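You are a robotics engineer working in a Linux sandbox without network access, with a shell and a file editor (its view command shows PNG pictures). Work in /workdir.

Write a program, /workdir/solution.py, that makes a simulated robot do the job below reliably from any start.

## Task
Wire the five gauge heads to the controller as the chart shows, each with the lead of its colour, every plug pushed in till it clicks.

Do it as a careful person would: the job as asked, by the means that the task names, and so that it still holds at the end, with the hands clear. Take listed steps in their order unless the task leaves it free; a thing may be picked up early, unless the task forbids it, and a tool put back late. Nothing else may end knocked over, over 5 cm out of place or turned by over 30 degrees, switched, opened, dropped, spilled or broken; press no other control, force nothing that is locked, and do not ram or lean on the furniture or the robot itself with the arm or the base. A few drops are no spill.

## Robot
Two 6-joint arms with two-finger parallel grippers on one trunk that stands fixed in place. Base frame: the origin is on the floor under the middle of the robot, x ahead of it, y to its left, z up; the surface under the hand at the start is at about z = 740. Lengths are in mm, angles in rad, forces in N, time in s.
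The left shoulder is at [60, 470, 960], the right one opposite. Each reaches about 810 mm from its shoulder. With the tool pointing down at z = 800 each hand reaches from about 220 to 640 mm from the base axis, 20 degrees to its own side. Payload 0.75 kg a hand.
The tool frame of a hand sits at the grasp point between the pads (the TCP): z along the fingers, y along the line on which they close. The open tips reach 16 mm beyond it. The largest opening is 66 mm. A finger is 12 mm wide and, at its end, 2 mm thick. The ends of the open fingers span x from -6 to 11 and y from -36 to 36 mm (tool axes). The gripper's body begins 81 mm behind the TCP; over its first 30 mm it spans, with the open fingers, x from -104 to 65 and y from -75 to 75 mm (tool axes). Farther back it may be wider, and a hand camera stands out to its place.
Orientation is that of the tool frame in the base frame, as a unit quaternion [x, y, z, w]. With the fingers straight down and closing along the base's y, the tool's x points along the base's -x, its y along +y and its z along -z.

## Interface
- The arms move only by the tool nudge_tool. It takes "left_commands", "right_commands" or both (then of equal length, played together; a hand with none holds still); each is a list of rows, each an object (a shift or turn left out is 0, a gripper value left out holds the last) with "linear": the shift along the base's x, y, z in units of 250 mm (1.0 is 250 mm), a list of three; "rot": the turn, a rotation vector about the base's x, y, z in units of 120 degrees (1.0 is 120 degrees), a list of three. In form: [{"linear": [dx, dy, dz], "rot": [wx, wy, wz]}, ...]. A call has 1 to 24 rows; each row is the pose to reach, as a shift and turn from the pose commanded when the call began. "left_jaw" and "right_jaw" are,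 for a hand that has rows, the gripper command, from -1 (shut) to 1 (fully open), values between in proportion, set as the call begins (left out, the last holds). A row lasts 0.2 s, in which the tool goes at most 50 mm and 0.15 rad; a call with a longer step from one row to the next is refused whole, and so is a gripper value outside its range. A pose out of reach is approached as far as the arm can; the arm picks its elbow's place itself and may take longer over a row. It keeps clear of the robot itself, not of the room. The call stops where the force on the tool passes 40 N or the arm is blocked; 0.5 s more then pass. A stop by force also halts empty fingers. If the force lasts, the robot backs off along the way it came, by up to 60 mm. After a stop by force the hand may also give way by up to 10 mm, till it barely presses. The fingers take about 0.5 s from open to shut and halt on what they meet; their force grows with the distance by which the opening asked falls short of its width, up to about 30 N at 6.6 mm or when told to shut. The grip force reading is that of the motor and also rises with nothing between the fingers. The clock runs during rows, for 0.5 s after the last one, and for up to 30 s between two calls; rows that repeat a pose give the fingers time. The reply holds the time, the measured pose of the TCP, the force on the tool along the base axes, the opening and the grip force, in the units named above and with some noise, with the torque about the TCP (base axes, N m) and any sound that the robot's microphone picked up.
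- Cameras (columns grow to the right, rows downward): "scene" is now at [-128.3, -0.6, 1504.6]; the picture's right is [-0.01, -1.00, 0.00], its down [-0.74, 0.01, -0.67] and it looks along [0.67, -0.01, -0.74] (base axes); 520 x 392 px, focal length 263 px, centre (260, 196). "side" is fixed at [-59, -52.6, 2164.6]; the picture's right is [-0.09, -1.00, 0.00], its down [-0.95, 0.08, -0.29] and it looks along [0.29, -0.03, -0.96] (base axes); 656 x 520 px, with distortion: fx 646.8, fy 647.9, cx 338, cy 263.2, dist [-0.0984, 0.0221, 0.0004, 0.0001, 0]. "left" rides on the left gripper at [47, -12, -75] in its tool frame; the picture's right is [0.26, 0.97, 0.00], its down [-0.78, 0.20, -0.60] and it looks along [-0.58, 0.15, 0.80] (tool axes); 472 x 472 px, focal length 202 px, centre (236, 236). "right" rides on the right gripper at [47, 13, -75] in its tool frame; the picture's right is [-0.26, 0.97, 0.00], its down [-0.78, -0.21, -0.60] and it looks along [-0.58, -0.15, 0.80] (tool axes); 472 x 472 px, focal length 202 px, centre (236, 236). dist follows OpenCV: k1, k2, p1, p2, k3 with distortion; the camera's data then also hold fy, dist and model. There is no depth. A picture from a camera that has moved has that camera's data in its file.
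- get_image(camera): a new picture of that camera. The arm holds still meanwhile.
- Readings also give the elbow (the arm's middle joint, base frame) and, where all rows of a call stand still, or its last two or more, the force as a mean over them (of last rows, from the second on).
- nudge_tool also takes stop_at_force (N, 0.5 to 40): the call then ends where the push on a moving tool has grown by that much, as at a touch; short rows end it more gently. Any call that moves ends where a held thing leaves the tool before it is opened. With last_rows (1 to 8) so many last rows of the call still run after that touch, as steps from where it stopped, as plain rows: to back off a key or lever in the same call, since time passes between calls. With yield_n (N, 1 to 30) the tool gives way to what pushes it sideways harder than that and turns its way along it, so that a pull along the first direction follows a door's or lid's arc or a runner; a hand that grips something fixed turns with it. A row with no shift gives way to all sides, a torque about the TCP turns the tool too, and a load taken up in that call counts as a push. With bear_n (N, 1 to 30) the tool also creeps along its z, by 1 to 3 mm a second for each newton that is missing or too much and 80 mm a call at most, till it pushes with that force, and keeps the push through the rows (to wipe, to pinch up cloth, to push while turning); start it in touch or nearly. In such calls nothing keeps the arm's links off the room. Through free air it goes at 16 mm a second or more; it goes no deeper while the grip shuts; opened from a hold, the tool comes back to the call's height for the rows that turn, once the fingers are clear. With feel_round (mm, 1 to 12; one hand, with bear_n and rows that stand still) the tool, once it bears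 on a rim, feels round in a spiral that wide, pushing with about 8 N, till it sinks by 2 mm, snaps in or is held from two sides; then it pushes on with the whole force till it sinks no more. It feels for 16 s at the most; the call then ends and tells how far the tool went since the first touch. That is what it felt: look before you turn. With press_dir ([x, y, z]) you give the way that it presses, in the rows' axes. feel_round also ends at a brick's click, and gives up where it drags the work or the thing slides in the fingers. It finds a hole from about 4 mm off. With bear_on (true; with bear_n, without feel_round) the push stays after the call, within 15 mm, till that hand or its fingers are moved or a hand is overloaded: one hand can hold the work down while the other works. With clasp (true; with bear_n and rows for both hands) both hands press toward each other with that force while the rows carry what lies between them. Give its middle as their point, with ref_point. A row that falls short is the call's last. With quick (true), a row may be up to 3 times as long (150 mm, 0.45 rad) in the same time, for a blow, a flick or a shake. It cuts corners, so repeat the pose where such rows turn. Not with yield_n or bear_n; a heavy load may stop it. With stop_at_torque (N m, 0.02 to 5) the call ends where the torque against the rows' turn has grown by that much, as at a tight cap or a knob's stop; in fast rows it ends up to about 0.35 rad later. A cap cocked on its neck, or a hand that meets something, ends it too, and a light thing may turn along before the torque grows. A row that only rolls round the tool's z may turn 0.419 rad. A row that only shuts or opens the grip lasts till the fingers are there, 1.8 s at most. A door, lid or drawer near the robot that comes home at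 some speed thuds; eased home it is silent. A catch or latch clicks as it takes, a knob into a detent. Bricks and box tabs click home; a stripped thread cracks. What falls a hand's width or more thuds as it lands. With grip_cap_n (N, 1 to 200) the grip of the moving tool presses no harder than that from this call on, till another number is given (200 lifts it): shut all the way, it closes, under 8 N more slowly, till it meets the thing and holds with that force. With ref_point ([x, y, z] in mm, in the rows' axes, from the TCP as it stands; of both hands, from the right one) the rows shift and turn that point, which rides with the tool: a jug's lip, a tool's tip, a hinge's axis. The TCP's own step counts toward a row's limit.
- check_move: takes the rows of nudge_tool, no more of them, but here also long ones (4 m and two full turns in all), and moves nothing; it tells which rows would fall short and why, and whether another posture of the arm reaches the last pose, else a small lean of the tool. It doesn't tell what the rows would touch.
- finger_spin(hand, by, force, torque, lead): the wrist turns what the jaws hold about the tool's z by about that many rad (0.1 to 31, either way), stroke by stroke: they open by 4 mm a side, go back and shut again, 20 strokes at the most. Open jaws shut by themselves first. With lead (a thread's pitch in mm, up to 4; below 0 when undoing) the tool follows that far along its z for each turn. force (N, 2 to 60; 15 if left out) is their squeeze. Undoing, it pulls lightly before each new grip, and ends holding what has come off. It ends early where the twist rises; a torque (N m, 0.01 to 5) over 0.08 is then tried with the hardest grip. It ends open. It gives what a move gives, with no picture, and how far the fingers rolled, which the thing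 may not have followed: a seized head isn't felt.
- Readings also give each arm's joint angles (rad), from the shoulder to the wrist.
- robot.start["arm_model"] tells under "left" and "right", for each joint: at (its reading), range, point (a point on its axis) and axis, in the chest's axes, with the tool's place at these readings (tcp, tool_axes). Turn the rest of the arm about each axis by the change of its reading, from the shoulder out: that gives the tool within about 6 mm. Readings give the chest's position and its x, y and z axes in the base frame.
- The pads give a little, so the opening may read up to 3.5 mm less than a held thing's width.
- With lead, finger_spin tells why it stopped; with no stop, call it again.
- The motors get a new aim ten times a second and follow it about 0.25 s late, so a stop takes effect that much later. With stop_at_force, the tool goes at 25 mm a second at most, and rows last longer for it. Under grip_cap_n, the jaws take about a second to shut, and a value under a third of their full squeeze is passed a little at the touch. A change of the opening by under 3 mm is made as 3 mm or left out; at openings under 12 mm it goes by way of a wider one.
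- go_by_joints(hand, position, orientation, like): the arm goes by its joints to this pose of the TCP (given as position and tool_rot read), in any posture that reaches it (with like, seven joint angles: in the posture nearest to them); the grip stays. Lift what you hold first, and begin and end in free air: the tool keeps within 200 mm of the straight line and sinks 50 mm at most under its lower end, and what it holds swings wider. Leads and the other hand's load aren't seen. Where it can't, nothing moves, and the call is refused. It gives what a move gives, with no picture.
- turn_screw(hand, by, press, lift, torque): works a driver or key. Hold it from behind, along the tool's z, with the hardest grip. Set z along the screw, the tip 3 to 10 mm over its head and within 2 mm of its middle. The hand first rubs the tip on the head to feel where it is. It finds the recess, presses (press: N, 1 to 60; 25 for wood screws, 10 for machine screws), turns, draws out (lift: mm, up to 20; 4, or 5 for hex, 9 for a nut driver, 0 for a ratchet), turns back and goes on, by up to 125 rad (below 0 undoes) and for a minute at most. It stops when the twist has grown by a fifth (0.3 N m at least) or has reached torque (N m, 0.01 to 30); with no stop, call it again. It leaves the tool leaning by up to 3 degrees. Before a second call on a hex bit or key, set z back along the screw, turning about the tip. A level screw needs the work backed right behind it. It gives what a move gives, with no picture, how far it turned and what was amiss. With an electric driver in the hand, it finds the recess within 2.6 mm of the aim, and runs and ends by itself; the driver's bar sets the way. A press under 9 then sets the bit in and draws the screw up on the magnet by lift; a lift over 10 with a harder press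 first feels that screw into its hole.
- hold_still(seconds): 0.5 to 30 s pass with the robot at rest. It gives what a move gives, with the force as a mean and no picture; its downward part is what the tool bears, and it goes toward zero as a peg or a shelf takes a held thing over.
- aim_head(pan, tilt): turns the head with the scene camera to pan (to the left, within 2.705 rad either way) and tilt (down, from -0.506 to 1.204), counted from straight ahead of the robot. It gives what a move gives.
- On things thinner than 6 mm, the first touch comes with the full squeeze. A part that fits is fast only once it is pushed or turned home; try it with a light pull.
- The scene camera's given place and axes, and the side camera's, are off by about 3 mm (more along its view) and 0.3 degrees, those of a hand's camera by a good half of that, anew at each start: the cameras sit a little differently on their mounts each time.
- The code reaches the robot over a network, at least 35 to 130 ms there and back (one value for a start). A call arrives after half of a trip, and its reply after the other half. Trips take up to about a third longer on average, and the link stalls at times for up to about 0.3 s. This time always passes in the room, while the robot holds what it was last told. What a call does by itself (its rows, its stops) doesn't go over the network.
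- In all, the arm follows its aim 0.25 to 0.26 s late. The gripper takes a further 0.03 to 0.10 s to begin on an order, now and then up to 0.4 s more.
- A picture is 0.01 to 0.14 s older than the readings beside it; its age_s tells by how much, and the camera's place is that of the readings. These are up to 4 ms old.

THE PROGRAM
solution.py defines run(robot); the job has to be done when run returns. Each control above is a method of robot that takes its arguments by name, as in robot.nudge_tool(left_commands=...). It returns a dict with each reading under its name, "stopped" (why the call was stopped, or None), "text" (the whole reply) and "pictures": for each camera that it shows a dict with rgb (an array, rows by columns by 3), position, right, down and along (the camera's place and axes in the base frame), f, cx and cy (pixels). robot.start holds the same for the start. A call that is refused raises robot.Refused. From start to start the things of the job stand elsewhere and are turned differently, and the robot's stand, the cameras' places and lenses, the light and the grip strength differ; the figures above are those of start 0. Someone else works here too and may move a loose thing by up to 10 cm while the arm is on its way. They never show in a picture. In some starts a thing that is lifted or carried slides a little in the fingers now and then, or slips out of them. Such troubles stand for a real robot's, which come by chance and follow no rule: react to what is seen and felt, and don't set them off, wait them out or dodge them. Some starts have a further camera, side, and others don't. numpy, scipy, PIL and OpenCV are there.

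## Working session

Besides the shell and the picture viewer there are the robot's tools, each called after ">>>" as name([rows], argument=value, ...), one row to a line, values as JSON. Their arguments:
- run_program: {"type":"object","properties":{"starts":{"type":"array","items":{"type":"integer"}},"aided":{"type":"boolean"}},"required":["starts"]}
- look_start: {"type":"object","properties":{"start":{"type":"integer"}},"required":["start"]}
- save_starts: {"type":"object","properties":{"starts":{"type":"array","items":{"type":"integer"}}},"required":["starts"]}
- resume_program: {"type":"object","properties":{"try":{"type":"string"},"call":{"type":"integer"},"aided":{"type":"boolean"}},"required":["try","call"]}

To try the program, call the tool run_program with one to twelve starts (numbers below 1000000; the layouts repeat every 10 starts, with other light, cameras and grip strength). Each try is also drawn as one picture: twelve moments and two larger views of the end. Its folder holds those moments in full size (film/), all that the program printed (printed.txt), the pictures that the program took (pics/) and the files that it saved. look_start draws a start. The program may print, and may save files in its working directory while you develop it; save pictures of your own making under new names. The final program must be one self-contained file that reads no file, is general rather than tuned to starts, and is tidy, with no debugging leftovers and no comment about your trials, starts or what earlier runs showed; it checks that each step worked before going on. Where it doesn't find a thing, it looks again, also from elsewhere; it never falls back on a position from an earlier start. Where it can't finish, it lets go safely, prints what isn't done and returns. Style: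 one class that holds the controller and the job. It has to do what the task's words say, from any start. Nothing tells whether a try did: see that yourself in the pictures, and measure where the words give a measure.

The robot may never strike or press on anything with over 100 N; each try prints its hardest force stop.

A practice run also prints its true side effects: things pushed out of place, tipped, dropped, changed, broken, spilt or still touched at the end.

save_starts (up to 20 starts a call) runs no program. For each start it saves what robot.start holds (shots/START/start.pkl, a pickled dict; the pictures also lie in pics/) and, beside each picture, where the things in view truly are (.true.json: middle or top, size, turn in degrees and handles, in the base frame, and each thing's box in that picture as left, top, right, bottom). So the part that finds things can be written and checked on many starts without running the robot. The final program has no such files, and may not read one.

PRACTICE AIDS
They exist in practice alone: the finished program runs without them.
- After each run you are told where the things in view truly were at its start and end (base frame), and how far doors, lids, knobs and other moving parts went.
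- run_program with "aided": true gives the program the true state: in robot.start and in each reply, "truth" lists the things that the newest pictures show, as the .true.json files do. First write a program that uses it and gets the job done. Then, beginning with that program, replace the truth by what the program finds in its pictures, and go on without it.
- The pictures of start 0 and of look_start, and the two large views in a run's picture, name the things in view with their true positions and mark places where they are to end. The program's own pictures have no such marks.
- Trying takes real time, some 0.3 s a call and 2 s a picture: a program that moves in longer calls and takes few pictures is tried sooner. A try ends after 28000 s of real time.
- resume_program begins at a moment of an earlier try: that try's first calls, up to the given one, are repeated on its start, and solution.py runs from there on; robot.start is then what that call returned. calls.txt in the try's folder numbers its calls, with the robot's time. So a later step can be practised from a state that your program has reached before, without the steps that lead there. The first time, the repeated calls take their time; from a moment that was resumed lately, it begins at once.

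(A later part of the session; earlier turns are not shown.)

>>> run_program(starts=[110,111,112,113,114,115,116,117,118,119], aided=true)

```text
start 110: the program ran to its end; ended at 846 s after 707 calls; force stops 0; side effects: none; picture: runs/014_start110/film.png
truly, at the start (base frame, mm): red gauge lead middle [399.0, -229.0, 743.0]; red gauge plug middle [351.0, 44.0, 747.0], turned 10.0 degrees; red gauge plug middle [448.0, -501.0, 747.0], turned -170.0 degrees; blue gauge lead middle [239.0, -144.0, 743.0]; blue gauge plug middle [224.0, 132.0, 747.0], turned 3.0 degrees; blue gauge plug middle [254.0, -421.0, 747.0], turned -177.0 degrees; yellow gauge lead middle [427.0, -234.0, 746.0]; yellow gauge plug middle [235.0, -250.0, 750.0], turned 134.0 degrees; yellow gauge plug middle [527.0, -442.0, 747.0], turned -173.0 degrees; green gauge lead middle [456.0, -19.0, 743.0]; green gauge plug middle [452.0, 256.0, 747.0], turned 5.0 degrees; green gauge plug middle [456.0, -295.0, 747.0], turned -176.0 degrees; white gauge lead middle [288.0, 23.0, 743.0]; white gauge plug middle [287.0, 299.0, 747.0], turned 0.0 degrees; white gauge plug middle [288.0, -254.0, 747.0], turned -180.0 degrees; wiring chart middle [749.0, -55.0, 873.0], turned -86.0 degrees
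truly, at the end (base frame, mm): red gauge lead middle [375.0, 51.0, 761.0]; red gauge plug middle [502.0, 200.0, 795.0], turned -89.0 degrees; red gauge plug middle [502.0, -68.0, 796.0], turned -90.0 degrees; blue gauge lead middle [371.0, -10.0, 770.0]; blue gauge plug middle [502.0, 130.0, 795.0], turned -90.0 degrees; blue gauge plug middle [502.0, -152.0, 795.0], turned -90.0 degrees; yellow gauge lead middle [362.0, -4.0, 765.0]; yellow gauge plug middle [503.0, 60.0, 795.0], turned -90.0 degrees; yellow gauge plug middle [502.0, -26.0, 795.0], turned -90.0 degrees; green gauge lead middle [395.0, -167.0, 766.0]; green gauge plug middle [502.0, -194.0, 795.0], turned -91.0 degrees; green gauge plug middle [502.0, -280.0, 795.0], turned -91.0 degrees; white gauge lead middle [367.0, -233.0, 765.0]; white gauge plug middle [502.0, -110.0, 795.0], turned -90.0 degrees; white gauge plug middle [502.0, -350.0, 795.0], turned -90.0 degrees; box file middle [756.0, 520.0, 920.0], turned -90.0 degrees
All ten plugs are home.

start 111: the program ran to its end; ended at 946 s after 756 calls; force stops 7, the hardest at 40 N; side effects: none; picture: runs/014_start111/film.png
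truly, at the start (base frame, mm): red gauge lead middle [399.0, -153.0, 743.0]; red gauge plug middle [350.0, 118.0, 747.0], turned 13.0 degrees; red gauge plug middle [434.0, -427.0, 747.0], turned -171.0 degrees; blue gauge lead middle [299.0, -175.0, 743.0]; blue gauge plug middle [307.0, 98.0, 747.0], turned -15.0 degrees; blue gauge plug middle [332.0, -449.0, 747.0], turned -172.0 degrees; yellow gauge lead middle [490.0, -142.0, 743.0]; yellow gauge plug middle [445.0, 131.0, 747.0], turned 9.0 degrees; yellow gauge plug middle [535.0, -415.0, 747.0], turned -171.0 degrees; green gauge lead middle [391.0, -7.0, 743.0]; green gauge plug middle [411.0, 262.0, 747.0], turned 10.0 degrees; green gauge plug middle [357.0, -280.0, 747.0], turned 179.0 degrees; white gauge lead middle [264.0, 63.0, 743.0]; white gauge plug middle [216.0, 334.0, 747.0], turned 10.0 degrees; white gauge plug middle [310.0, -207.0, 747.0], turned -178.0 degrees; wiring chart middle [732.0, 18.0, 873.0], turned -89.0 degrees
truly, at the end (base frame, mm): red gauge lead middle [375.0, 102.0, 767.0]; red gauge plug middle [503.0, 250.0, 795.0], turned -90.0 degrees; red gauge plug middle [502.0, -19.0, 795.0], turned -88.0 degrees; blue gauge lead middle [371.0, 38.0, 772.0]; blue gauge plug middle [502.0, 180.0, 795.0], turned -89.0 degrees; blue gauge plug middle [502.0, -102.0, 795.0], turned -90.0 degrees; yellow gauge lead middle [370.0, 105.0, 764.0]; yellow gauge plug middle [502.0, 110.0, 795.0], turned -90.0 degrees; yellow gauge plug middle [502.0, 24.0, 795.0], turned -90.0 degrees; green gauge lead middle [401.0, -115.0, 774.0]; green gauge plug middle [502.0, -144.0, 795.0], turned -90.0 degrees; green gauge plug middle [502.0, -230.0, 795.0], turned -90.0 degrees; white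 gauge lead middle [367.0, -179.0, 770.0]; white gauge plug middle [502.0, -60.0, 795.0], turned -90.0 degrees; white gauge plug middle [502.0, -300.0, 795.0], turned -90.0 degrees; box file middle [756.0, 570.0, 920.0], turned -90.0 degrees
All ten plugs are home.

start 112: the program ran to its end; ended at 813 s after 672 calls; force stops 2, the hardest at 40 N; side effects: none; picture: runs/014_start112/film.png
truly, at the start (base frame, mm): red gauge lead middle [343.0, -136.0, 744.0]; red gauge plug middle [343.0, 139.0, 747.0], turned 1.0 degrees; red gauge plug middle [351.0, -411.0, 747.0], turned -178.0 degrees; blue gauge lead middle [225.0, -98.0, 743.0]; blue gauge plug middle [205.0, 178.0, 747.0], turned 4.0 degrees; blue gauge plug middle [245.0, -374.0, 747.0], turned -176.0 degrees; yellow gauge lead middle [452.0, -117.0, 743.0]; yellow gauge plug middle [429.0, 158.0, 747.0], turned 5.0 degrees; yellow gauge plug middle [475.0, -393.0, 747.0], turned -175.0 degrees; green gauge lead middle [358.0, -18.0, 744.0]; green gauge plug middle [352.0, 257.0, 747.0], turned 4.0 degrees; green gauge plug middle [370.0, -293.0, 747.0], turned -174.0 degrees; white gauge lead middle [290.0, -135.0, 743.0]; white gauge plug middle [289.0, 141.0, 747.0], turned 0.0 degrees; white gauge plug middle [291.0, -412.0, 747.0], turned -180.0 degrees
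truly, at the end (base frame, mm): red gauge lead middle [372.0, 106.0, 764.0]; red gauge plug middle [502.0, 250.0, 795.0], turned -90.0 degrees; red gauge plug middle [503.0, -18.0, 795.0], turned -90.0 degrees; blue gauge lead middle [372.0, 39.0, 768.0]; blue gauge plug middle [502.0, 180.0, 795.0], turned -89.0 degrees; blue gauge plug middle [503.0, -102.0, 795.0], turned -90.0 degrees; yellow gauge lead middle [374.0, 113.0, 765.0]; yellow gauge plug middle [502.0, 110.0, 795.0], turned -90.0 degrees; yellow gauge plug middle [502.0, 24.0, 795.0], turned -90.0 degrees; green gauge lead middle [398.0, -115.0, 768.0]; green gauge plug middle [502.0, -144.0, 795.0], turned -90.0 degrees; green gauge plug middle [502.0, -230.0, 795.0], turned -91.0 degrees; white gauge lead middle [367.0, -176.0, 765.0]; white gauge plug middle [502.0, -60.0, 795.0], turned -90.0 degrees; white gauge plug middle [502.0, -300.0, 795.0], turned -90.0 degrees; box file middle [756.0, 570.0, 920.0], turned -90.0 degrees
All ten plugs are home.

start 113: the program ran to its end; ended at 873 s after 709 calls; force stops 0; side effects: none; picture: runs/014_start113/film.png
truly, at the start (base frame, mm): red gauge lead middle [464.0, -275.0, 743.0]; red gauge plug middle [492.0, 0.0, 747.0], turned -6.0 degrees; red gauge plug middle [436.0, -550.0, 747.0], turned 174.0 degrees; blue gauge lead middle [261.0, -186.0, 743.0]; blue gauge plug middle [245.0, 90.0, 747.0], turned 3.0 degrees; blue gauge plug middle [276.0, -462.0, 747.0], turned -177.0 degrees; yellow gauge lead middle [436.0, -164.0, 743.0]; yellow gauge plug middle [456.0, 112.0, 747.0], turned -4.0 degrees; yellow gauge plug middle [416.0, -439.0, 747.0], turned 176.0 degrees; green gauge lead middle [359.0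, -87.0, 743.0]; green gauge plug middle [326.0, 188.0, 747.0], turned 7.0 degrees; green gauge plug middle [393.0, -361.0, 747.0], turned -173.0 degrees; white gauge lead middle [339.0, -48.0, 744.0]; white gauge plug middle [405.0, 217.0, 747.0], turned -5.0 degrees; white gauge plug middle [290.0, -317.0, 747.0], turned 176.0 degrees
truly, at the end (base frame, mm): red gauge lead middle [374.0, 5.0, 766.0]; red gauge plug middle [502.0, 150.0, 795.0], turned -90.0 degrees; red gauge plug middle [502.0, -118.0, 795.0], turned -90.0 degrees; blue gauge lead middle [372.0, -58.0, 766.0]; blue gauge plug middle [503.0, 80.0, 795.0], turned -90.0 degrees; blue gauge plug middle [502.0, -202.0, 795.0], turned -91.0 degrees; yellow gauge lead middle [392.0, 24.0, 761.0]; yellow gauge plug middle [503.0, 10.0, 795.0], turned -90.0 degrees; yellow gauge plug middle [502.0, -76.0, 795.0], turned -90.0 degrees; green gauge lead middle [360.0, -278.0, 766.0]; green gauge plug middle [502.0, -244.0, 795.0], turned -90.0 degrees; green gauge plug middle [502.0, -330.0, 795.0], turned -90.0 degrees; white gauge lead middle [367.0, -282.0, 764.0]; white gauge plug middle [502.0, -160.0, 795.0], turned -90.0 degrees; white gauge plug middle [502.0, -400.0, 795.0], turned -90.0 degrees; box file middle [756.0, 470.0, 920.0], turned -90.0 degrees
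All ten plugs are home.

start 114: the program ran to its end; ended at 752 s after 660 calls; force stops 0; side effects: none; picture: runs/014_start114/film.png
truly, at the start (base frame, mm): red gauge lead middle [337.0, 20.0, 743.0]; red gauge plug middle [345.0, 297.0, 747.0], turned -1.0 degrees; red gauge plug middle [331.0, -256.0, 747.0], turned 179.0 degrees; blue gauge lead middle [233.0, -123.0, 743.0]; blue gauge plug middle [282.0, 145.0, 747.0], turned -11.0 degrees; blue gauge plug middle [231.0, -395.0, 747.0], turned -177.0 degrees; yellow gauge lead middle [393.0, -131.0, 743.0]; yellow gauge plug middle [395.0, 144.0, 747.0], turned 5.0 degrees; yellow gauge plug middle [367.0, -406.0, 747.0], turned 174.0 degrees; green gauge lead middle [442.0, 31.0, 743.0]; green gauge plug middle [408.0, 305.0, 747.0], turned 6.0 degrees; green gauge plug middle [474.0, -244.0, 747.0], turned -173.0 degrees; white gauge lead middle [247.0, 32.0, 743.0]; white gauge plug middle [245.0, 306.0, 747.0], turned -1.0 degrees; white gauge plug middle [265.0, -239.0, 747.0], turned 176.0 degrees; wiring chart middle [753.0, -32.0, 873.0], turned -84.0 degrees
truly, at the end (base frame, mm): red gauge lead middle [370.0, 115.0, 767.0]; red gauge plug middle [502.0, 250.0, 795.0], turned -90.0 degrees; red gauge plug middle [502.0, -18.0, 795.0], turned -90.0 degrees; blue gauge lead middle [372.0, 42.0, 769.0]; blue gauge plug middle [502.0, 180.0, 795.0], turned -89.0 degrees; blue gauge plug middle [502.0, -102.0, 795.0], turned -90.0 degrees; yellow gauge lead middle [370.0, 105.0, 765.0]; yellow gauge plug middle [503.0, 110.0, 795.0], turned -90.0 degrees; yellow gauge plug middle [502.0, 24.0, 795.0], turned -90.0 degrees; green gauge lead middle [365.0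, -216.0, 765.0]; green gauge plug middle [502.0, -144.0, 795.0], turned -90.0 degrees; green gauge plug middle [502.0, -230.0, 795.0], turned -90.0 degrees; white gauge lead middle [367.0, -183.0, 768.0]; white gauge plug middle [502.0, -60.0, 795.0], turned -91.0 degrees; white gauge plug middle [503.0, -300.0, 795.0], turned -90.0 degrees; box file middle [756.0, 570.0, 920.0], turned -90.0 degrees
All ten plugs are home.

start 115: the program ran to its end; ended at 798 s after 692 calls; force stops 0; side effects: none; picture: runs/014_start115/film.png
truly, at the start (base frame, mm): red gauge lead middle [365.0, -101.0, 743.0]; red gauge plug middle [357.0, 175.0, 747.0], turned 2.0 degrees; red gauge plug middle [374.0, -378.0, 747.0], turned -179.0 degrees; blue gauge lead middle [268.0, -88.0, 743.0]; blue gauge plug middle [263.0, 187.0, 747.0], turned 3.0 degrees; blue gauge plug middle [290.0, -362.0, 747.0], turned -175.0 degrees; yellow gauge lead middle [478.0, 45.0, 743.0]; yellow gauge plug middle [467.0, 321.0, 747.0], turned 2.0 degrees; yellow gauge plug middle [490.0, -231.0, 747.0], turned -178.0 degrees; green gauge lead middle [401.0, 23.0, 743.0]; green gauge plug middle [414.0, 298.0, 747.0], turned -3.0 degrees; green gauge plug middle [396.0, -253.0, 747.0], turned 178.0 degrees; white gauge lead middle [326.0, -4.0, 743.0]; white gauge plug middle [346.0, 270.0, 747.0], turned -12.0 degrees; white gauge plug middle [266.0, -267.0, 747.0], turned 152.0 degrees
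truly, at the end (base frame, mm): red gauge lead middle [382.0, 92.0, 762.0]; red gauge plug middle [503.0, 250.0, 795.0], turned -90.0 degrees; red gauge plug middle [502.0, -18.0, 795.0], turned -90.0 degrees; blue gauge lead middle [373.0, 40.0, 766.0]; blue gauge plug middle [503.0, 180.0, 795.0], turned -90.0 degrees; blue gauge plug middle [503.0, -102.0, 795.0], turned -90.0 degrees; yellow gauge lead middle [381.0, 11.0, 767.0]; yellow gauge plug middle [503.0, 110.0, 795.0], turned -90.0 degrees; yellow gauge plug middle [502.0, 24.0, 795.0], turned -90.0 degrees; green gauge lead middle [385.0, -129.0, 764.0]; green gauge plug middle [502.0, -144.0, 795.0], turned -90.0 degrees; green gauge plug middle [502.0, -230.0, 795.0], turned -91.0 degrees; white gauge lead middle [368.0, -171.0, 764.0]; white gauge plug middle [502.0, -60.0, 795.0], turned -90.0 degrees; white gauge plug middle [502.0, -300.0, 795.0], turned -90.0 degrees; box file middle [756.0, 570.0, 920.0], turned -90.0 degrees
All ten plugs are home.

start 116: the program ran to its end; ended at 858 s after 727 calls; force stops 4, the hardest at 40 N; side effects: none; picture: runs/014_start116/film.png
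truly, at the start (base frame, mm): red gauge lead middle [343.0, 113.0, 743.0]; red gauge plug middle [337.0, 389.0, 747.0], turned 1.0 degrees; red gauge plug middle [350.0, -164.0, 747.0], turned -179.0 degrees; blue gauge lead middle [236.0, -53.0, 743.0]; blue gauge plug middle [222.0, 223.0, 747.0], turned 0.0 degrees; blue gauge plug middle [253.0, -328.0, 747.0], turned -176.0 degrees; yellow gauge lead middle [464.0, -98.0, 743.0]; yellow gauge plug middle [437.0, 177.0, 747.0], turned 6.0 degrees; yellow gauge plug middle [486.0, -374.0, 747.0], turned -175.0 degrees; green gauge lead middle [449.0, -32.0, 743.0]; green gauge plug middle [496.0, 235.0, 747.0], turned 3.0 degrees; green gauge plug middle [407.0, -302.0, 747.0], turned 175.0 degrees; white gauge lead middle [213.0, 4.0, 743.0]; white gauge plug middle [264.0, 272.0, 747.0], turned -8.0 degrees; white gauge plug middle [213.0, -266.0, 747.0], turned -170.0 degrees
truly, at the end (base frame, mm): red gauge lead middle [370.0, 163.0, 768.0]; red gauge plug middle [502.0, 300.0, 795.0], turned -90.0 degrees; red gauge plug middle [502.0, 32.0, 795.0], turned -90.0 degrees; blue gauge lead middle [372.0, 90.0, 769.0]; blue gauge plug middle [502.0, 230.0, 795.0], turned -89.0 degrees; blue gauge plug middle [503.0, -52.0, 795.0], turned -90.0 degrees; yellow gauge lead middle [363.0, 135.0, 763.0]; yellow gauge plug middle [503.0, 160.0, 795.0], turned -90.0 degrees; green gauge lead middle [368.0, -110.0, 760.0]; green gauge plug middle [502.0, -94.0, 795.0], turned -90.0 degrees; green gauge plug middle [502.0, -180.0, 795.0], turned -91.0 degrees; white gauge lead middle [367.0, -132.0, 767.0]; white gauge plug middle [502.0, -10.0, 795.0], turned -90.0 degrees; white gauge plug middle [502.0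, -250.0, 795.0], turned -90.0 degrees; box file middle [756.0, 620.0, 920.0], turned -90.0 degrees; clipboard middle [716.0, -550.0, 749.0], turned -95.0 degrees
All ten plugs are home.

start 117: the program ran to its end; ended at 1215 s after 926 calls; force stops 0; side effects: none; picture: runs/014_start117/film.png
truly, at the start (base frame, mm): red gauge lead middle [342.0, -139.0, 743.0]; red gauge plug middle [308.0, 135.0, 748.0], turned 14.0 degrees; red gauge plug middle [359.0, -416.0, 747.0], turned -176.0 degrees; blue gauge lead middle [297.0, 30.0, 744.0]; blue gauge plug middle [361.0, 298.0, 747.0], turned -10.0 degrees; blue gauge plug middle [253.0, -240.0, 747.0], turned -178.0 degrees; yellow gauge lead middle [469.0, -127.0, 743.0]; yellow gauge plug middle [393.0, 139.0, 747.0], turned 18.0 degrees; yellow gauge plug middle [530.0, -396.0, 747.0], turned -169.0 degrees; green gauge lead middle [425.0, -14.0, 743.0]; green gauge plug middle [442.0, 261.0, 747.0], turned 1.0 degrees; green gauge plug middle [405.0, -289.0, 747.0], turned 176.0 degrees; white gauge lead middle [279.0, -16.0, 743.0]; white gauge plug middle [272.0, 254.0, 747.0], turned -8.0 degrees; white gauge plug middle [320.0, -283.0, 747.0], turned 178.0 degrees
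truly, at the end (base frame, mm): red gauge lead middle [409.0, 26.0, 769.0]; red gauge plug middle [503.0, 200.0, 795.0], turned -90.0 degrees; red gauge plug middle [502.0, -68.0, 795.0], turned -90.0 degrees; blue gauge lead middle [373.0, -9.0, 764.0]; blue gauge plug middle [502.0, 130.0, 795.0], turned -90.0 degrees; blue gauge plug middle [502.0, -152.0, 795.0], turned -90.0 degrees; yellow gauge lead middle [413.0, -55.0, 774.0]; yellow gauge plug middle [502.0, 60.0, 795.0], turned -89.0 degrees; yellow gauge plug middle [502.0, -26.0, 796.0], turned -91.0 degrees; green gauge lead middle [383.0, -182.0, 761.0]; green gauge plug middle [502.0, -194.0, 794.0], turned -91.0 degrees; green gauge plug middle [502.0, -280.0, 795.0], turned -90.0 degrees; white gauge lead middle [367.0, -228.0, 765.0]; white gauge plug middle [502.0, -110.0, 795.0], turned -90.0 degrees; white gauge plug middle [502.0, -350.0, 795.0], turned -90.0 degrees; box file middle [756.0, 520.0, 920.0], turned -90.0 degrees
All ten plugs are home.

start 118: the program ran to its end; ended at 935 s after 785 calls; force stops 3, the hardest at 40 N; side effects: none; picture: runs/014_start118/film.png
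truly, at the start (base frame, mm): red gauge lead middle [415.0, -61.0, 748.0]; red gauge plug middle [470.0, 206.0, 747.0], turned -1.0 degrees; red gauge plug middle [336.0, -326.0, 749.0], turned 166.0 degrees; blue gauge lead middle [264.0, -78.0, 744.0]; blue gauge plug middle [306.0, 194.0, 747.0], turned -6.0 degrees; blue gauge plug middle [254.0, -351.0, 747.0], turned -175.0 degrees; yellow gauge lead middle [424.0, 50.0, 743.0]; yellow gauge plug middle [420.0, 325.0, 747.0], turned 0.0 degrees; yellow gauge plug middle [426.0, -224.0, 747.0], turned 174.0 degrees; green gauge lead middle [356.0, 55.0, 743.0]; green gauge plug middle [354.0, 332.0, 747.0], turned 0.0 degrees; green gauge plug middle [356.0, -222.0, 747.0], turned 179.0 degrees; white gauge lead middle [270.0, -54.0, 743.0]; white gauge plug middle [267.0, 218.0, 747.0], turned -5.0 degrees; white gauge plug middle [291.0, -325.0, 747.0], turned 175.0 degrees; wiring chart middle [744.0, 26.0, 873.0], turned -86.0 degrees
truly, at the end (base frame, mm): red gauge lead middle [371.0, 111.0, 765.0]; red gauge plug middle [503.0, 250.0, 795.0], turned -90.0 degrees; red gauge plug middle [502.0, -18.0, 795.0], turned -91.0 degrees; blue gauge lead middle [372.0, 42.0, 768.0]; blue gauge plug middle [502.0, 180.0, 795.0], turned -90.0 degrees; blue gauge plug middle [502.0, -102.0, 795.0], turned -90.0 degrees; yellow gauge lead middle [370.0, 92.0, 762.0]; yellow gauge plug middle [502.0, 110.0, 795.0], turned -91.0 degrees; yellow gauge plug middle [502.0, 24.0, 794.0], turned -90.0 degrees; green gauge lead middle [362.0, -179.0, 766.0]; green gauge plug middle [502.0, -144.0, 795.0], turned -91.0 degrees; green gauge plug middle [502.0, -230.0, 795.0], turned -90.0 degrees; white gauge lead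 middle [366.0, -182.0, 770.0]; white gauge plug middle [502.0, -60.0, 795.0], turned -91.0 degrees; white gauge plug middle [502.0, -300.0, 795.0], turned -90.0 degrees; box file middle [756.0, 570.0, 920.0], turned -90.0 degrees
All ten plugs are home.

start 119: the program ran to its end; ended at 787 s after 657 calls; force stops 2, the hardest at 40 N; side effects: none; picture: runs/014_start119/film.png
truly, at the start (base frame, mm): red gauge lead middle [341.0, 160.0, 743.0]; red gauge plug middle [345.0, 437.0, 747.0], turned -3.0 degrees; red gauge plug middle [338.0, -116.0, 747.0], turned 179.0 degrees; blue gauge lead middle [216.0, 44.0, 743.0]; blue gauge plug middle [207.0, 321.0, 747.0], turned 2.0 degrees; blue gauge plug middle [225.0, -232.0, 747.0], turned -178.0 degrees; yellow gauge lead middle [469.0, 102.0, 743.0]; yellow gauge plug middle [451.0, 378.0, 747.0], turned 4.0 degrees; yellow gauge plug middle [487.0, -173.0, 747.0], turned -176.0 degrees; green gauge lead middle [363.0, 74.0, 743.0]; green gauge plug middle [357.0, 350.0, 747.0], turned 1.0 degrees; green gauge plug middle [369.0, -202.0, 747.0], turned -179.0 degrees; white gauge lead middle [259.0, 145.0, 743.0]; white gauge plug middle [230.0, 420.0, 747.0], turned 6.0 degrees; white gauge plug middle [288.0, -130.0, 747.0], turned -174.0 degrees; wiring chart middle [755.0, 83.0, 873.0], turned -95.0 degrees
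truly, at the end (base frame, mm): red gauge lead middle [371.0, 214.0, 764.0]; red gauge plug middle [503.0, 350.0, 795.0], turned -90.0 degrees; red gauge plug middle [502.0, 82.0, 795.0], turned -90.0 degrees; blue gauge lead middle [371.0, 141.0, 771.0]; blue gauge plug middle [503.0, 280.0, 795.0], turned -90.0 degrees; blue gauge plug middle [502.0, -2.0, 795.0], turned -90.0 degrees; yellow gauge lead middle [360.0, 171.0, 765.0]; yellow gauge plug middle [502.0, 210.0, 795.0], turned -90.0 degrees; yellow gauge plug middle [503.0, 124.0, 795.0], turned -90.0 degrees; green gauge lead middle [362.0, -105.0, 765.0]; green gauge plug middle [502.0, -44.0, 795.0], turned -90.0 degrees; green gauge plug middle [502.0, -130.0, 795.0], turned -90.0 degrees; white gauge lead middle [366.0, -82.0, 768.0]; white gauge plug middle [503.0, 40.0, 795.0], turned -90.0 degrees; white gauge plug middle [502.0, -200.0, 795.0], turned -90.0 degrees; clipboard middle [716.0, -500.0, 749.0], turned -95.0 degrees
All ten plugs are home.
```

```bash
cd /workdir; cp -r src tmp/src_014; for s in 110 111 112 113 114 115 116 117 118 119; do echo "== $s"; grep -e PLAN -e LAID -e "grip [a-z]* 0 -> \([0-9]\|1[0-3]\|1[6-9]\)\." -e "close False" -e STOP -e MISSED -e FAILED -e HEARD -e REFUSED -e REACH -e "NOT" runs/014_start$s/log.txt | sed -E 's/ t[0-9]+ r[0-9]+\]/]/; s/ tilt / t/; s/ lean / l/; s/ along / a/; s/ high / h/; s/ flip / f/; s/ cost / c/; s/ left / L /; s/ right / R /' | grep -v "direct t.. l0 a4 h0 f0 c[0-2]\." | cut -c1-150; done
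```

```text
== 110
[81] PLAN blue B (227,129,94 r0) L direct t28 l21 a4 h0 f0 c6.7
[81] PLAN red A (355,40,100 r0) L move t10 l0 a4 h0 f0 c0.0
[100] LAID red [340. 220. 747.] [90.  0.  0.]
[113] PLAN green D (462,-292,-86 r0) R move t10 l7 a4 h0 f0 c2.0
[128] LAID green [ 280. -620.  747.] [-90.   0.   0.]
[143] PLAN yellow C (240,-251,-136 r0) R move t28 l7 a4 h0 f0 c3.7
[163] LAID yellow [320.  80. 747.] [75.  0.  0.]
[219] PLAN yellow CH1 (518,-392,-64 r0) R move t21 l21 a4 h0 f1 c9.7
[226] grip R 0 -> 16.8 at [ 519.3 -403.5  763.5] F [-5.8, -0.8, 7.1]
[234] LAID yellow [ 420. -400.  747.] [-90.   0.   0.]
[349] rig NOT seen right
[393] rig NOT seen left
[396] rig NOT seen left
[422] PLAN red CH2 (413,-268,-77 r0) R direct t28 l0 a-3 h0 f0 c2.2
[439] rig NOT seen right
[485] rig NOT seen right
[488] rig NOT seen right
[558] PLAN blue B (227,129,93 r0) L direct t28 l21 a4 h0 f0 c7.1
[568] grip L 0 -> 16.5 at [236.1 121.7 764.6] F [-3.2, 8.5, 6.4]
[575] rig NOT seen left
[579] LAID blue [280. 140. 747.] [88.  0.  0.]
[602] rig NOT seen left
[605] rig NOT seen left
== 111
[31] TRAVEL FAILED R [ 454.3 -219.4  830. ] [-150.   35.  180.] None
[79] PLAN white E (306,-206,-88 r0) R move t10 l0 a4 h0 f0 c2.4
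[95] LAID white [ 360. -440.  747.] [-79.5   0.    0. ]
[105] PLAN green D (353,-277,-91 r0) R move t10 l0 a-9 h0 f0 c3.3
[121] LAID green [ 380. -620.  747.] [-90.   0.   0.]
[129] PLAN green CH5 (410,-71,91 r0) R direct t35 l0 a-3 h0 f0 c2.0
[130] PLAN yellow C (445,126,99 r0) L move t10 l-7 a4 h0 f0 c2.0
[148] LAID yellow [300. 540. 747.] [90.  0.  0.]
[156] PLAN yellow CH1 (459,20,-75 r0) L direct t35 l14 a4 h0 f0 c3.9
[157] PLAN yellow CH1 (459,20,-75 r0) L direct t35 l14 a4 h0 f0 c3.9
[164] grip L 0 -> 16.5 at [454.5  23.9 761.1] F [-9.6, 7.7, 8.7]
[189] STOP stopped (left hand): the force on the tool passed its limit at 40 N (the readings are from [array([490.,  21., 810.]), array([ 398., -599.,
[191] STOP stopped (left hand): the force on the tool passed its limit at 40 N (the readings are from [array([491.,  21., 810.]), array([ 398., -599.,
[194] STOP stopped (left hand): the force on the tool passed its limit at 40 N (the readings are from [array([495.,  21., 810.]), array([ 398., -599.,
[250] PLAN green CH5 (409,-71,91 r0) R direct t35 l0 a-3 h0 f0 c1.7
[339] PLAN red CH2 (429,-427,-81 r0) R move t10 l0 a4 h0 f0 c0.0
[357] LAID red [ 280. -460.  747.] [-90.   0.   0.]
[382] rig NOT seen left
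[385] rig NOT seen left
[452] STOP stopped (right hand): the force on the tool passed its limit at 40 N (the readings are fro [array([373., 411., 981.]), array([489., -21., 8
[456] STOP stopped (right hand): the force on the tool passed its limit at 40 N (the readings are fro [array([373., 411., 981.]), array([489., -21., 8
[459] STOP stopped (right hand): the force on the tool passed its limit at 40 N (the readings are fro [array([372., 411., 981.]), array([490., -21., 8
[460] MISSED [0.  0.5] -4.0(-0.0,-0.2) -3.7(-0.2,-0.2) | -1.1(-0.2,0.4) -0.7(-0.4,0.3) 0.7(-0.4,0.5) 1.2(-0.4,0.4) 4.0 5.2 5.3 5.9 6.2 6.3 6.5 6.4S 6.
[498] PLAN blue B (279,98,97 r0) L direct t35 l0 a4 h3 f0 c7.6
[507] STOP stopped in row 2 (left hand): the force on the tool passed its limit at 40 N (the readings [array([281.,  90., 773.]), array([ 376., -409.,
[508] GO FAILED L [279.7  92.3 762.5] [-83.7  35.  180. ]
[516] PLAN blue CH4 (323,-445,-71 r0) R move t10 l0 a4 h0 f0 c0.0
[533] LAID blue [ 280. -460.  747.] [-89.9   0.    0. ]
[542] PLAN blue B (282,86,96 r0) L direct t35 l0 a-3 h3 f0 c5.8
[559] rig NOT seen left
[562] rig NOT seen left
[653] rig NOT seen right
[656] rig NOT seen right
[681] PLAN white CH3 (267,108,84 r0) R direct t35 l7 a4 h0 f0 c2.0
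== 112
[94] PLAN blue B (206,179,93 r0) L direct t21 l21 a4 h0 f0 c10.2
[94] PLAN green D (370,-288,-84 r0) R move t10 l0 a4 h0 f0 c0.0
[108] LAID green [ 400. -620.  747.] [-87.   0.   0.]
[127] PLAN yellow C (431,158,95 r0) L move t0 l0 a4 h0 f0 c0.5
[143] LAID yellow [360. 500. 747.] [90.  0.  0.]
[152] PLAN yellow CH1 (449,-38,-82 r0) L direct t35 l14 a4 h0 f0 c3.9
[153] PLAN yellow CH1 (449,-38,-82 r0) L direct t35 l14 a4 h0 f0 c3.9
[335] PLAN red A (309,-96,90 r0) L move t21 l0 a4 h0 f1 c2.5
[352] LAID red [340. 140. 747.] [88.7  0.   0. ]
[378] rig NOT seen left
[396] STOP stopped (left hand): the force on the tool passed its limit at 40 N (the readings are from [array([496., 250., 806.]), array([ 374., -409.,
[458] PLAN white CH3 (285,142,89 r0) R direct t35 l0 a4 h3 f0 c5.0
[518] rig NOT seen right
[521] rig NOT seen right
[549] PLAN blue B (208,178,94 r0) L direct t21 l21 a4 h0 f0 c9.7
[559] grip L 0 -> 16.5 at [215.6 178.  763.6] F [3.2, -4.7, 8.2]
[566] rig NOT seen left
[569] rig NOT seen left
[588] STOP stopped (left hand): the force on the tool passed its limit at 40 N (the readings are from [array([500., 179., 815.]), array([ 377., -411.,
[600] PLAN blue CH4 (244,-249,-98 r0) R direct t35 l-14 a4 h0 f0 c3.9
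== 113
[94] PLAN blue B (246,87,94 r0) L direct t35 l14 a4 h0 f0 c3.9
[94] PLAN white CH3 (406,213,85 r0) L move t10 l0 a4 h0 f0 c0.0
[112] LAID white [280. 180. 747.] [90.  0.  0.]
[121] PLAN white E (287,-353,-100 r0) R direct t21 l0 a4 h3 f0 c4.4
[122] PLAN green D (393,-360,-82 r0) R move t10 l0 a4 h0 f0 c0.0
[141] LAID green [ 340. -440.  747.] [-88.7   0.    0. ]
[151] PLAN yellow C (457,109,85 r0) L direct t21 l-14 a4 h0 f0 c5.6
[154] PLAN red A (492,-3,86 r0) L move t0 l-28 a4 h0 f0 c9.4
[171] LAID red [400. 200. 747.] [90.  0.  0.]
[181] PLAN yellow C (457,108,86 r0) L direct t21 l-14 a4 h0 f0 c5.6
[195] LAID yellow [340. 380. 747.] [90.  0.  0.]
[203] PLAN yellow CH1 (419,-162,-88 r0) R direct t35 l0 a4 h3 f0 c2.1
[320] rig NOT seen left
[323] rig NOT seen left
[349] PLAN red CH2 (438,-319,-90 r0) R direct t35 l7 a4 h0 f0 c3.6
[498] PLAN white E (288,-354,-104 r0) R direct t21 l0 a-3 h0 f0 c4.1
[515] rig NOT seen right
[521] rig NOT seen right
[592] PLAN blue B (247,86,94 r0) L direct t35 l14 a4 h0 f0 c4.0
[610] rig NOT seen left
== 114
[81] PLAN white E (269,-234,-92 r0) R move t10 l0 a4 h0 f0 c0.0
[95] LAID white [ 300. -440.  747.] [-85.6   0.    0. ]
[104] PLAN yellow C (395,147,96 r0) L move t10 l0 a4 h0 f0 c0.7
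[123] LAID yellow [380. 500. 747.] [89.5  0.   0. ]
[133] PLAN green D (478,-236,-83 r0) R move t21 l7 a4 h0 f0 c2.9
[147] LAID green [ 420. -620.  747.] [-89.2   0.    0. ]
[155] PLAN green CH5 (444,-70,90 r0) R direct t35 l-14 a4 h0 f0 c4.0
[156] PLAN green CH5 (444,-70,90 r0) R direct t35 l-14 a4 h0 f0 c4.0
[186] MISSED [0.  0.5] -7.9 -5.4 | -2.7(1.8,1.2) -2.6(2.4,0.0) -2.7(2.5,-0.3) -2.7(2.7,-0.4) -2.8(2.7,-0.4)
[236] rig NOT seen right
[377] rig NOT seen left
[380] rig NOT seen left
[406] PLAN red CH2 (307,-203,-101 r0) R direct t35 l0 a-3 h0 f0 c3.7
[455] PLAN blue B (278,150,80 r0) L direct t35 l0 a4 h3 f0 c4.8
[470] rig NOT seen left
[473] rig NOT seen left
[497] PLAN blue CH4 (240,-245,-94 r0) R direct t21 l-14 a4 h0 f0 c5.7
[504] grip R 0 -> 16.4 at [ 244.  -244.2  761.8] F [-0.9, -0.2, 8.6]
[560] rig NOT seen right
[563] rig NOT seen right
[587] PLAN white CH3 (248,110,96 r0) R direct t35 l14 a4 h0 f0 c3.9
[595] grip R 0 -> 16.2 at [254.2 106.6 760.5] F [-3.3, -8.3, 7.5]
== 115
[82] PLAN white E (274,-266,-118 r0) R move t10 l0 a4 h0 f0 c0.5
[100] LAID white [ 300. -500.  747.] [-90.   0.   0.]
[113] PLAN green D (403,-252,-92 r0) R move t10 l0 a4 h0 f0 c0.0
[127] LAID green [ 400. -620.  747.] [-90.   0.   0.]
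[139] PLAN yellow C (471,319,92 r0) L move t10 l0 a4 h0 f0 c0.0
[158] LAID yellow [280. 520. 747.] [90.  0.  0.]
[167] PLAN yellow CH1 (463,8,-70 r0) L direct t35 l7 a4 h0 f0 c2.9
[168] PLAN yellow CH1 (463,8,-70 r0) L direct t35 l7 a4 h0 f0 c2.9
[319] rig NOT seen right
[322] rig NOT seen right
[367] rig NOT seen left
[370] rig NOT seen left
[429] MISSED [0.  0.5] -7.8 -6.0 | -3.3(1.7,-0.5) -3.5(2.9,-1.2) -3.4(3.3,-1.5) -3.5(3.3,-1.6) -3.6(3.4,-1.5)
[480] rig NOT seen right
[483] rig NOT seen right
[559] PLAN blue B (263,186,83 r0) L direct t35 l7 a4 h0 f0 c2.3
[574] rig NOT seen left
[577] rig NOT seen left
[630] MISSED [0.  0.5] -7.4 -6.1 | -3.2(2.2,0.6) -3.3(3.4,-0.6) -3.2(3.6,-0.9) -3.2(3.5,-1.0) -3.3(4.0,-0.8)
== 116
[82] PLAN blue B (216,223,90 r0) L direct t21 l21 a4 h0 f0 c7.2
[82] PLAN white E (207,-262,-81 r0) R move t0 l-21 a4 h0 f0 c6.4
[91] grip R 0 -> 16.2 at [ 213.5 -266.3  764. ] F [-7.2, -7.8, 10.1]
[98] LAID white [ 280. -440.  747.] [-88.3   0.    0. ]
[107] PLAN red CH2 (345,-163,-89 r0) L direct t35 l0 a-3 h0 f0 c3.5
[107] PLAN yellow C (433,176,96 r0) L move t10 l-7 a4 h0 f0 c2.0
[124] LAID yellow [340. 540. 747.] [90.  0.  0.]
[132] PLAN yellow CH1 (453,10,-73 r0) L direct t28 l14 a4 h0 f0 c4.9
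[137] PLAN green D (402,-294,-93 r0) R move t10 l0 a4 h0 f0 c0.0
[152] LAID green [ 280. -560.  747.] [-90.   0.   0.]
[224] rig NOT seen right
[265] PLAN yellow C (368,306,91 r0) L move t10 l0 a4 h0 f0 c0.0
[280] LAID yellow [420. 560. 747.] [86.  0.  0.]
[346] rig NOT seen left
[375] PLAN red CH2 (279,-140,-111 r0) L direct t35 l0 a-3 h0 f0 c1.8
[440] rig NOT seen left
[443] rig NOT seen left
[488] rig NOT seen right
[491] rig NOT seen right
[516] PLAN white CH3 (252,131,91 r0) R direct t35 l14 a4 h3 f0 c9.2
[553] STOP stopped (right hand): the force on the tool passed its limit at 40 N (the readings are fro [array([372., 411., 976.]), array([487., -10., 8
[567] PLAN blue B (217,223,90 r0) L direct t21 l21 a4 h0 f0 c6.7
[582] rig NOT seen left
[585] rig NOT seen left
[605] STOP stopped (left hand): the force on the tool passed its limit at 40 N (the readings are from [array([490., 228., 814.]), array([ 371., -414.,
[609] STOP stopped (left hand): the force on the tool passed its limit at 40 N (the readings are from [array([490., 228., 814.]), array([ 371., -414.,
[612] STOP stopped (left hand): the force on the tool passed its limit at 40 N (the readings are from [array([490., 228., 814.]), array([ 371., -414.,
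[613] MISSED [0.  0.5] -5.7 -3.7(-0.4,0.4) | -0.4(-0.1,1.2) 0.7(-0.3,1.0) 1.1(-0.5,1.0) 2.8 3.8 4.3 4.5 4.8 5.4 6.4 6.7 6.8 6.7S 7.1 7.1 7.2 7.0S 7.2 
[617] rig NOT seen left
[621] rig NOT seen left
[650] PLAN blue CH4 (245,-204,-97 r0) R direct t35 l-14 a4 h0 f0 c3.9
[672] rig NOT seen right
== 117
[31] TRAVEL FAILED R [ 454.  -262.8  830. ] [-150.   35.  180.] None
[83] PLAN green D (404,-282,-93 r0) R move t10 l0 a4 h0 f0 c0.0
[99] LAID green [ 280. -620.  747.] [-90.   0.   0.]
[116] PLAN yellow C (386,130,92 r0) L move t10 l0 a4 h0 f0 c0.0
[130] LAID yellow [280. 360. 747.] [90.  0.  0.]
[206] rig NOT seen right
[234] PLAN yellow CH1 (450,-233,-69 r0) R direct t35 l14 a4 h0 f0 c4.1
[238] close False q0.21 [ 453.7 -228.   755.3] [ 19.1 -12.5  89.7] truth [(array([ 444.1, -215.6,  788. ]), -70.0, 90, [779.0, 797.0])]
[246] PLAN yellow CH1 (450,-233,-69 r0) R direct t35 l14 a-3 h0 f0 c5.3
[250] close False q0.20 [ 459.5 -228.9  758. ] [-170.     4.5   60.9] truth [(array([ 444.1, -215.6,  788. ]), -70.0, 90, [779.0, 797.0])]
[261] PLAN yellow CH1 (448,-173,-67 r0) R direct t35 l7 a-3 h3 f0 c5.7
[265] close False None truth [(array([ 444.1, -215.6,  788. ]), -70.0, 90, [779.0, 797.0])]
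[273] PLAN yellow CH1 (449,-232,-69 r0) R direct t35 l14 a4 h3 f0 c5.7
[277] close False q0.20 [ 455.  -228.9  755.4] [ 16.6 -10.2   9.3] truth [(array([ 444.1, -215.6,  788. ]), -70.0, 90, [779.0, 797.0])]
[288] PLAN yellow CH1 (449,-175,-67 r0) R direct t35 l7 a-3 h0 f0 c9.8
[292] close False None truth [(array([ 444.1, -215.6,  788. ]), -70.0, 90, [779.0, 797.0])]
[300] PLAN yellow CH1 (449,-232,-69 r0) R direct t35 l14 a4 h0 f0 c10.0
[304] close False q0.24 [ 458.6 -224.5  761.2] [-168.2    5.6   80.3] truth [(array([ 444.1, -215.6,  788. ]), -70.0, 90, [779.0, 797.0])]
[315] PLAN yellow CH1 (449,-172,-66 r0) R direct t35 l7 a4 h3 f0 c10.7
[319] close False None truth [(array([ 444.2, -216.5,  790. ]), -71.0, 95, [779.0, 800.0])]
[330] PLAN yellow CH1 (449,-172,-65 r0) R direct t35 l0 a-3 h3 f0 c11.6
[334] close False None truth [(array([ 444.2, -216.5,  790. ]), -71.0, 95, [779.0, 800.0])]
[345] PLAN yellow CH1 (448,-171,-66 r0) R direct t35 l7 a4 h0 f0 c14.2
[349] close False None truth [(array([ 444.2, -216.5,  790. ]), -71.0, 95, [779.0, 800.0])]
[360] PLAN yellow CH1 (448,-172,-66 r0) R direct t35 l7 a4 h3 f0 c16.4
[364] close False None truth [(array([ 444.2, -216.5,  790. ]), -71.0, 95, [779.0, 800.0])]
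[375] PLAN yellow CH1 (448,-172,-66 r0) R move t28 l21 a10 h0 f0 c8.3
[379] close False None truth [(array([ 444.2, -216.5,  790. ]), -71.0, 95, [779.0, 800.0])]
[390] PLAN yellow CH1 (448,-172,-65 r0) R direct t35 l0 a-3 h0 f0 c16.3
[394] close False None truth [(array([ 444.2, -216.5,  790. ]), -71.0, 95, [779.0, 800.0])]
[405] PLAN yellow CH1 (448,-172,-66 r0) R move t35 l0 a-9 h3 f0 c9.2
[409] close False None truth [(array([ 444.2, -216.5,  790. ]), -71.0, 95, [779.0, 800.0])]
[420] PLAN yellow CH1 (448,-171,-65 r0) R direct t35 l0 a-3 h3 f0 c17.5
[424] close False None truth [(array([ 444.2, -216.5,  790. ]), -71.0, 95, [779.0, 800.0])]
[434] PLAN red A (304,136,104 r0) L direct t28 l0 a4 h3 f0 c4.9
[451] rig NOT seen left
[546] rig NOT seen right
[549] rig NOT seen right
[679] rig NOT seen left
[682] rig NOT seen left
[731] TRAVEL FAILED R [482.4  -5.8 868.4] [-165.   12. -180.] None
[755] PLAN yellow CH1 (440,-217,-76 r0) R move t21 l7 a-9 h0 f0 c5.8
[772] LAID yellow [ 360. -400.  747.] [-83.6   0.    0. ]
[782] PLAN yellow CH1 (360,-401,-84 r0) R move t10 l0 a-9 h0 f0 c2.6
[796] LAID yellow [ 300. -440.  747.] [-90.   0.   0.]
[805] PLAN yellow C (317,91,110 r0) L direct t28 l7 a4 h0 f0 c21.1
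== 118
[93] PLAN white E (292,-321,-95 r0) R move t10 l0 a4 h0 f0 c0.0
[108] LAID white [ 280. -440.  747.] [-88.8   0.    0. ]
[121] PLAN green D (357,-219,-92 r0) R move t10 l0 a4 h3 f0 c5.8
[141] LAID green [ 340. -600.  747.] [-90.   0.   0.]
[182] PLAN yellow C (419,326,91 r0) L move t10 l0 a4 h0 f0 c0.0
[196] LAID yellow [420. 520. 747.] [90.  0.  0.]
[209] PLAN red A (446,-184,77 r0) R move t10 l-7 a4 h0 f0 c2.0
[224] LAID red [320.  80. 747.] [75.  0.  0.]
[345] grip R 0 -> 3.0 at [406.6  41.5 762.6] F [-3.0, -8.5, 9.4]
[355] PLAN green CH5 (422,74,70 r0) R direct t35 l0 a-3 h0 f0 c1.5
[408] PLAN green D (350,-458,-85 r89) R move t10 l0 a4 h0 f0 c9.7
[417] grip R 0 -> 12.9 at [ 348.  -457.5  758.9] F [1.6, 1.1, 6.0]
[418] TRAVEL FAILED R [ 341.5 -459.1  831. ] [ 88.    8.3 139.5] None
[419] LAID green [ 349.4 -458.4  747. ] [-84.9   0.    0. ]
[440] rig NOT seen right
[486] rig NOT seen left
[489] rig NOT seen left
[562] STOP stopped (right hand): the force on the tool passed its limit at 40 N (the readings are fro [array([371., 409., 977.]), array([491., -15., 8
[564] STOP stopped (right hand): the force on the tool passed its limit at 40 N (the readings are fro [array([371., 409., 977.]), array([494., -15., 8
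[596] rig NOT seen left
[599] rig NOT seen left
[623] PLAN blue CH4 (247,-251,-92 r0) R direct t35 l-14 a4 h0 f0 c3.9
[630] grip R 0 -> 16.5 at [ 250.2 -243.6  762.2] F [4.0, 5.4, 7.9]
[683] rig NOT seen right
[686] rig NOT seen right
[747] STOP stopped (right hand): the force on the tool passed its limit at 40 N (the readings are fro [array([371., 410., 976.]), array([495., -57., 8
== 119
[12] TRAVEL FAILED L [454. 231. 830.] [ 150.   35. -180.] None
[90] PLAN blue B (204,320,92 r0) L direct t21 l21 a4 h0 f0 c9.2
[90] PLAN green D (366,-199,-88 r0) R move t10 l0 a4 h0 f0 c0.0
[106] LAID green [ 380.  -518.1  747. ] [-88.2   0.    0. ]
[114] PLAN green CH5 (353,27,95 r0) R direct t35 l0 a4 h3 f0 c6.1
[119] PLAN yellow C (447,378,94 r0) L move t10 l-7 a4 h0 f0 c2.0
[135] LAID yellow [280.  581.9 747. ] [90.  0.  0.]
[143] PLAN yellow CH1 (443,63,-73 r0) L direct t35 l7 a4 h0 f0 c2.0
[144] PLAN yellow CH1 (443,63,-73 r0) L direct t35 l7 a4 h0 f0 c2.0
[201] rig NOT seen left
[231] PLAN green CH5 (353,27,94 r0) R direct t35 l0 a4 h3 f0 c5.4
[295] rig NOT seen right
[384] rig NOT seen left
[387] rig NOT seen left
[433] LAID white [ 340.  -138.5  747. ] [-78.4   0.    0. ]
[442] PLAN white E (336,-139,-82 r0) R direct t28 l0 a-3 h0 f0 c1.4
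[456] rig NOT seen right
[459] rig NOT seen right
[486] PLAN white CH3 (241,237,99 r0) L direct t35 l14 a4 h0 f0 c3.9
[537] PLAN blue B (204,318,94 r0) L direct t21 l21 a4 h0 f0 c9.2
[551] rig NOT seen left
[554] rig NOT seen left
[578] PLAN blue CH4 (222,-143,-101 r0) R direct t28 l-21 a4 h0 f0 c6.7
[587] grip R 0 -> 17.4 at [ 229.5 -140.4  762.7] F [8.0, 12.0, 8.4]
[615] STOP stopped (right hand): the force on the tool passed its limit at 40 N (the readings are fro [array([379., 413., 983.]), array([487.,   1., 8
[617] STOP stopped (right hand): the force on the tool passed its limit at 40 N (the readings are fro [array([379., 413., 983.]), array([487.,   1., 8
```

```bash
cd /workdir; cat vw.py lsv.py; python lsv.py 014_start117 110 270; python lsv.py 014_start117 720 850
```

```text
import sys
from dviews import *
# vw.py RUN cols scale n... : whole pictures (hand pictures turned upright; scene cropped)
w,V=load(sys.argv[1]); cols=int(sys.argv[2]); sc=float(sys.argv[3]); sel=sys.argv[4:]; ims=[];lab=[]
for v in V:
    if str(v.n) in sel or ('scene' in sel and v.camera=='scene'):
        im=cv2.imread(v.file)
        im=cv2.resize(im[150:308,90:420],None,fx=2,fy=2,interpolation=cv2.INTER_CUBIC) if v.camera=='scene' else im[::-1,::-1].copy()
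        ims.append(im); lab.append(f'{v.n} {v.camera[0]}')
mont(ims,cols,'tmp/a.png',sc,lab)
import sys
from dviews import *
w,V=load(sys.argv[1]); a,b=int(sys.argv[2]),int(sys.argv[3])
print(' '.join(f"{v.n}:{v.camera[0]}:{getattr(v,'kind','')[:2]}" for v in V if a<=v.n<=b))
112:l:su 116:r:su 120:l:cl 126:l:he 131:s: 135:l:su 138:r:su 139:s: 142:r:su 146:r:cl 156:r:he 160:r:he 163:r:he 189:r:su 193:r:cl 199:r:he 203:r:he 206:r:he 227:s: 231:l:su 234:r:su 238:r:cl 243:l:su 246:r:su 250:r:cl 255:l:su 258:r:su 261:r:su 265:r:cl 269:r:su
722:r:in 725:r:in 728:r: 731:r:in 735:l: 738:l: 741:l:in 744:l:in 747:l:in 751:r:su 755:l:su 759:r:cl 767:r:he 773:s: 778:l:su 782:r:su 786:r:cl 792:r:he 797:s: 801:l:su 805:r:su 809:l:cl 818:l:he 822:l:he 825:l:he
```

```bash
cd /workdir; python vw.py 014_start117 3 1 142 189 234 238 261 751 759 782 805
```

```text
(no output)
```

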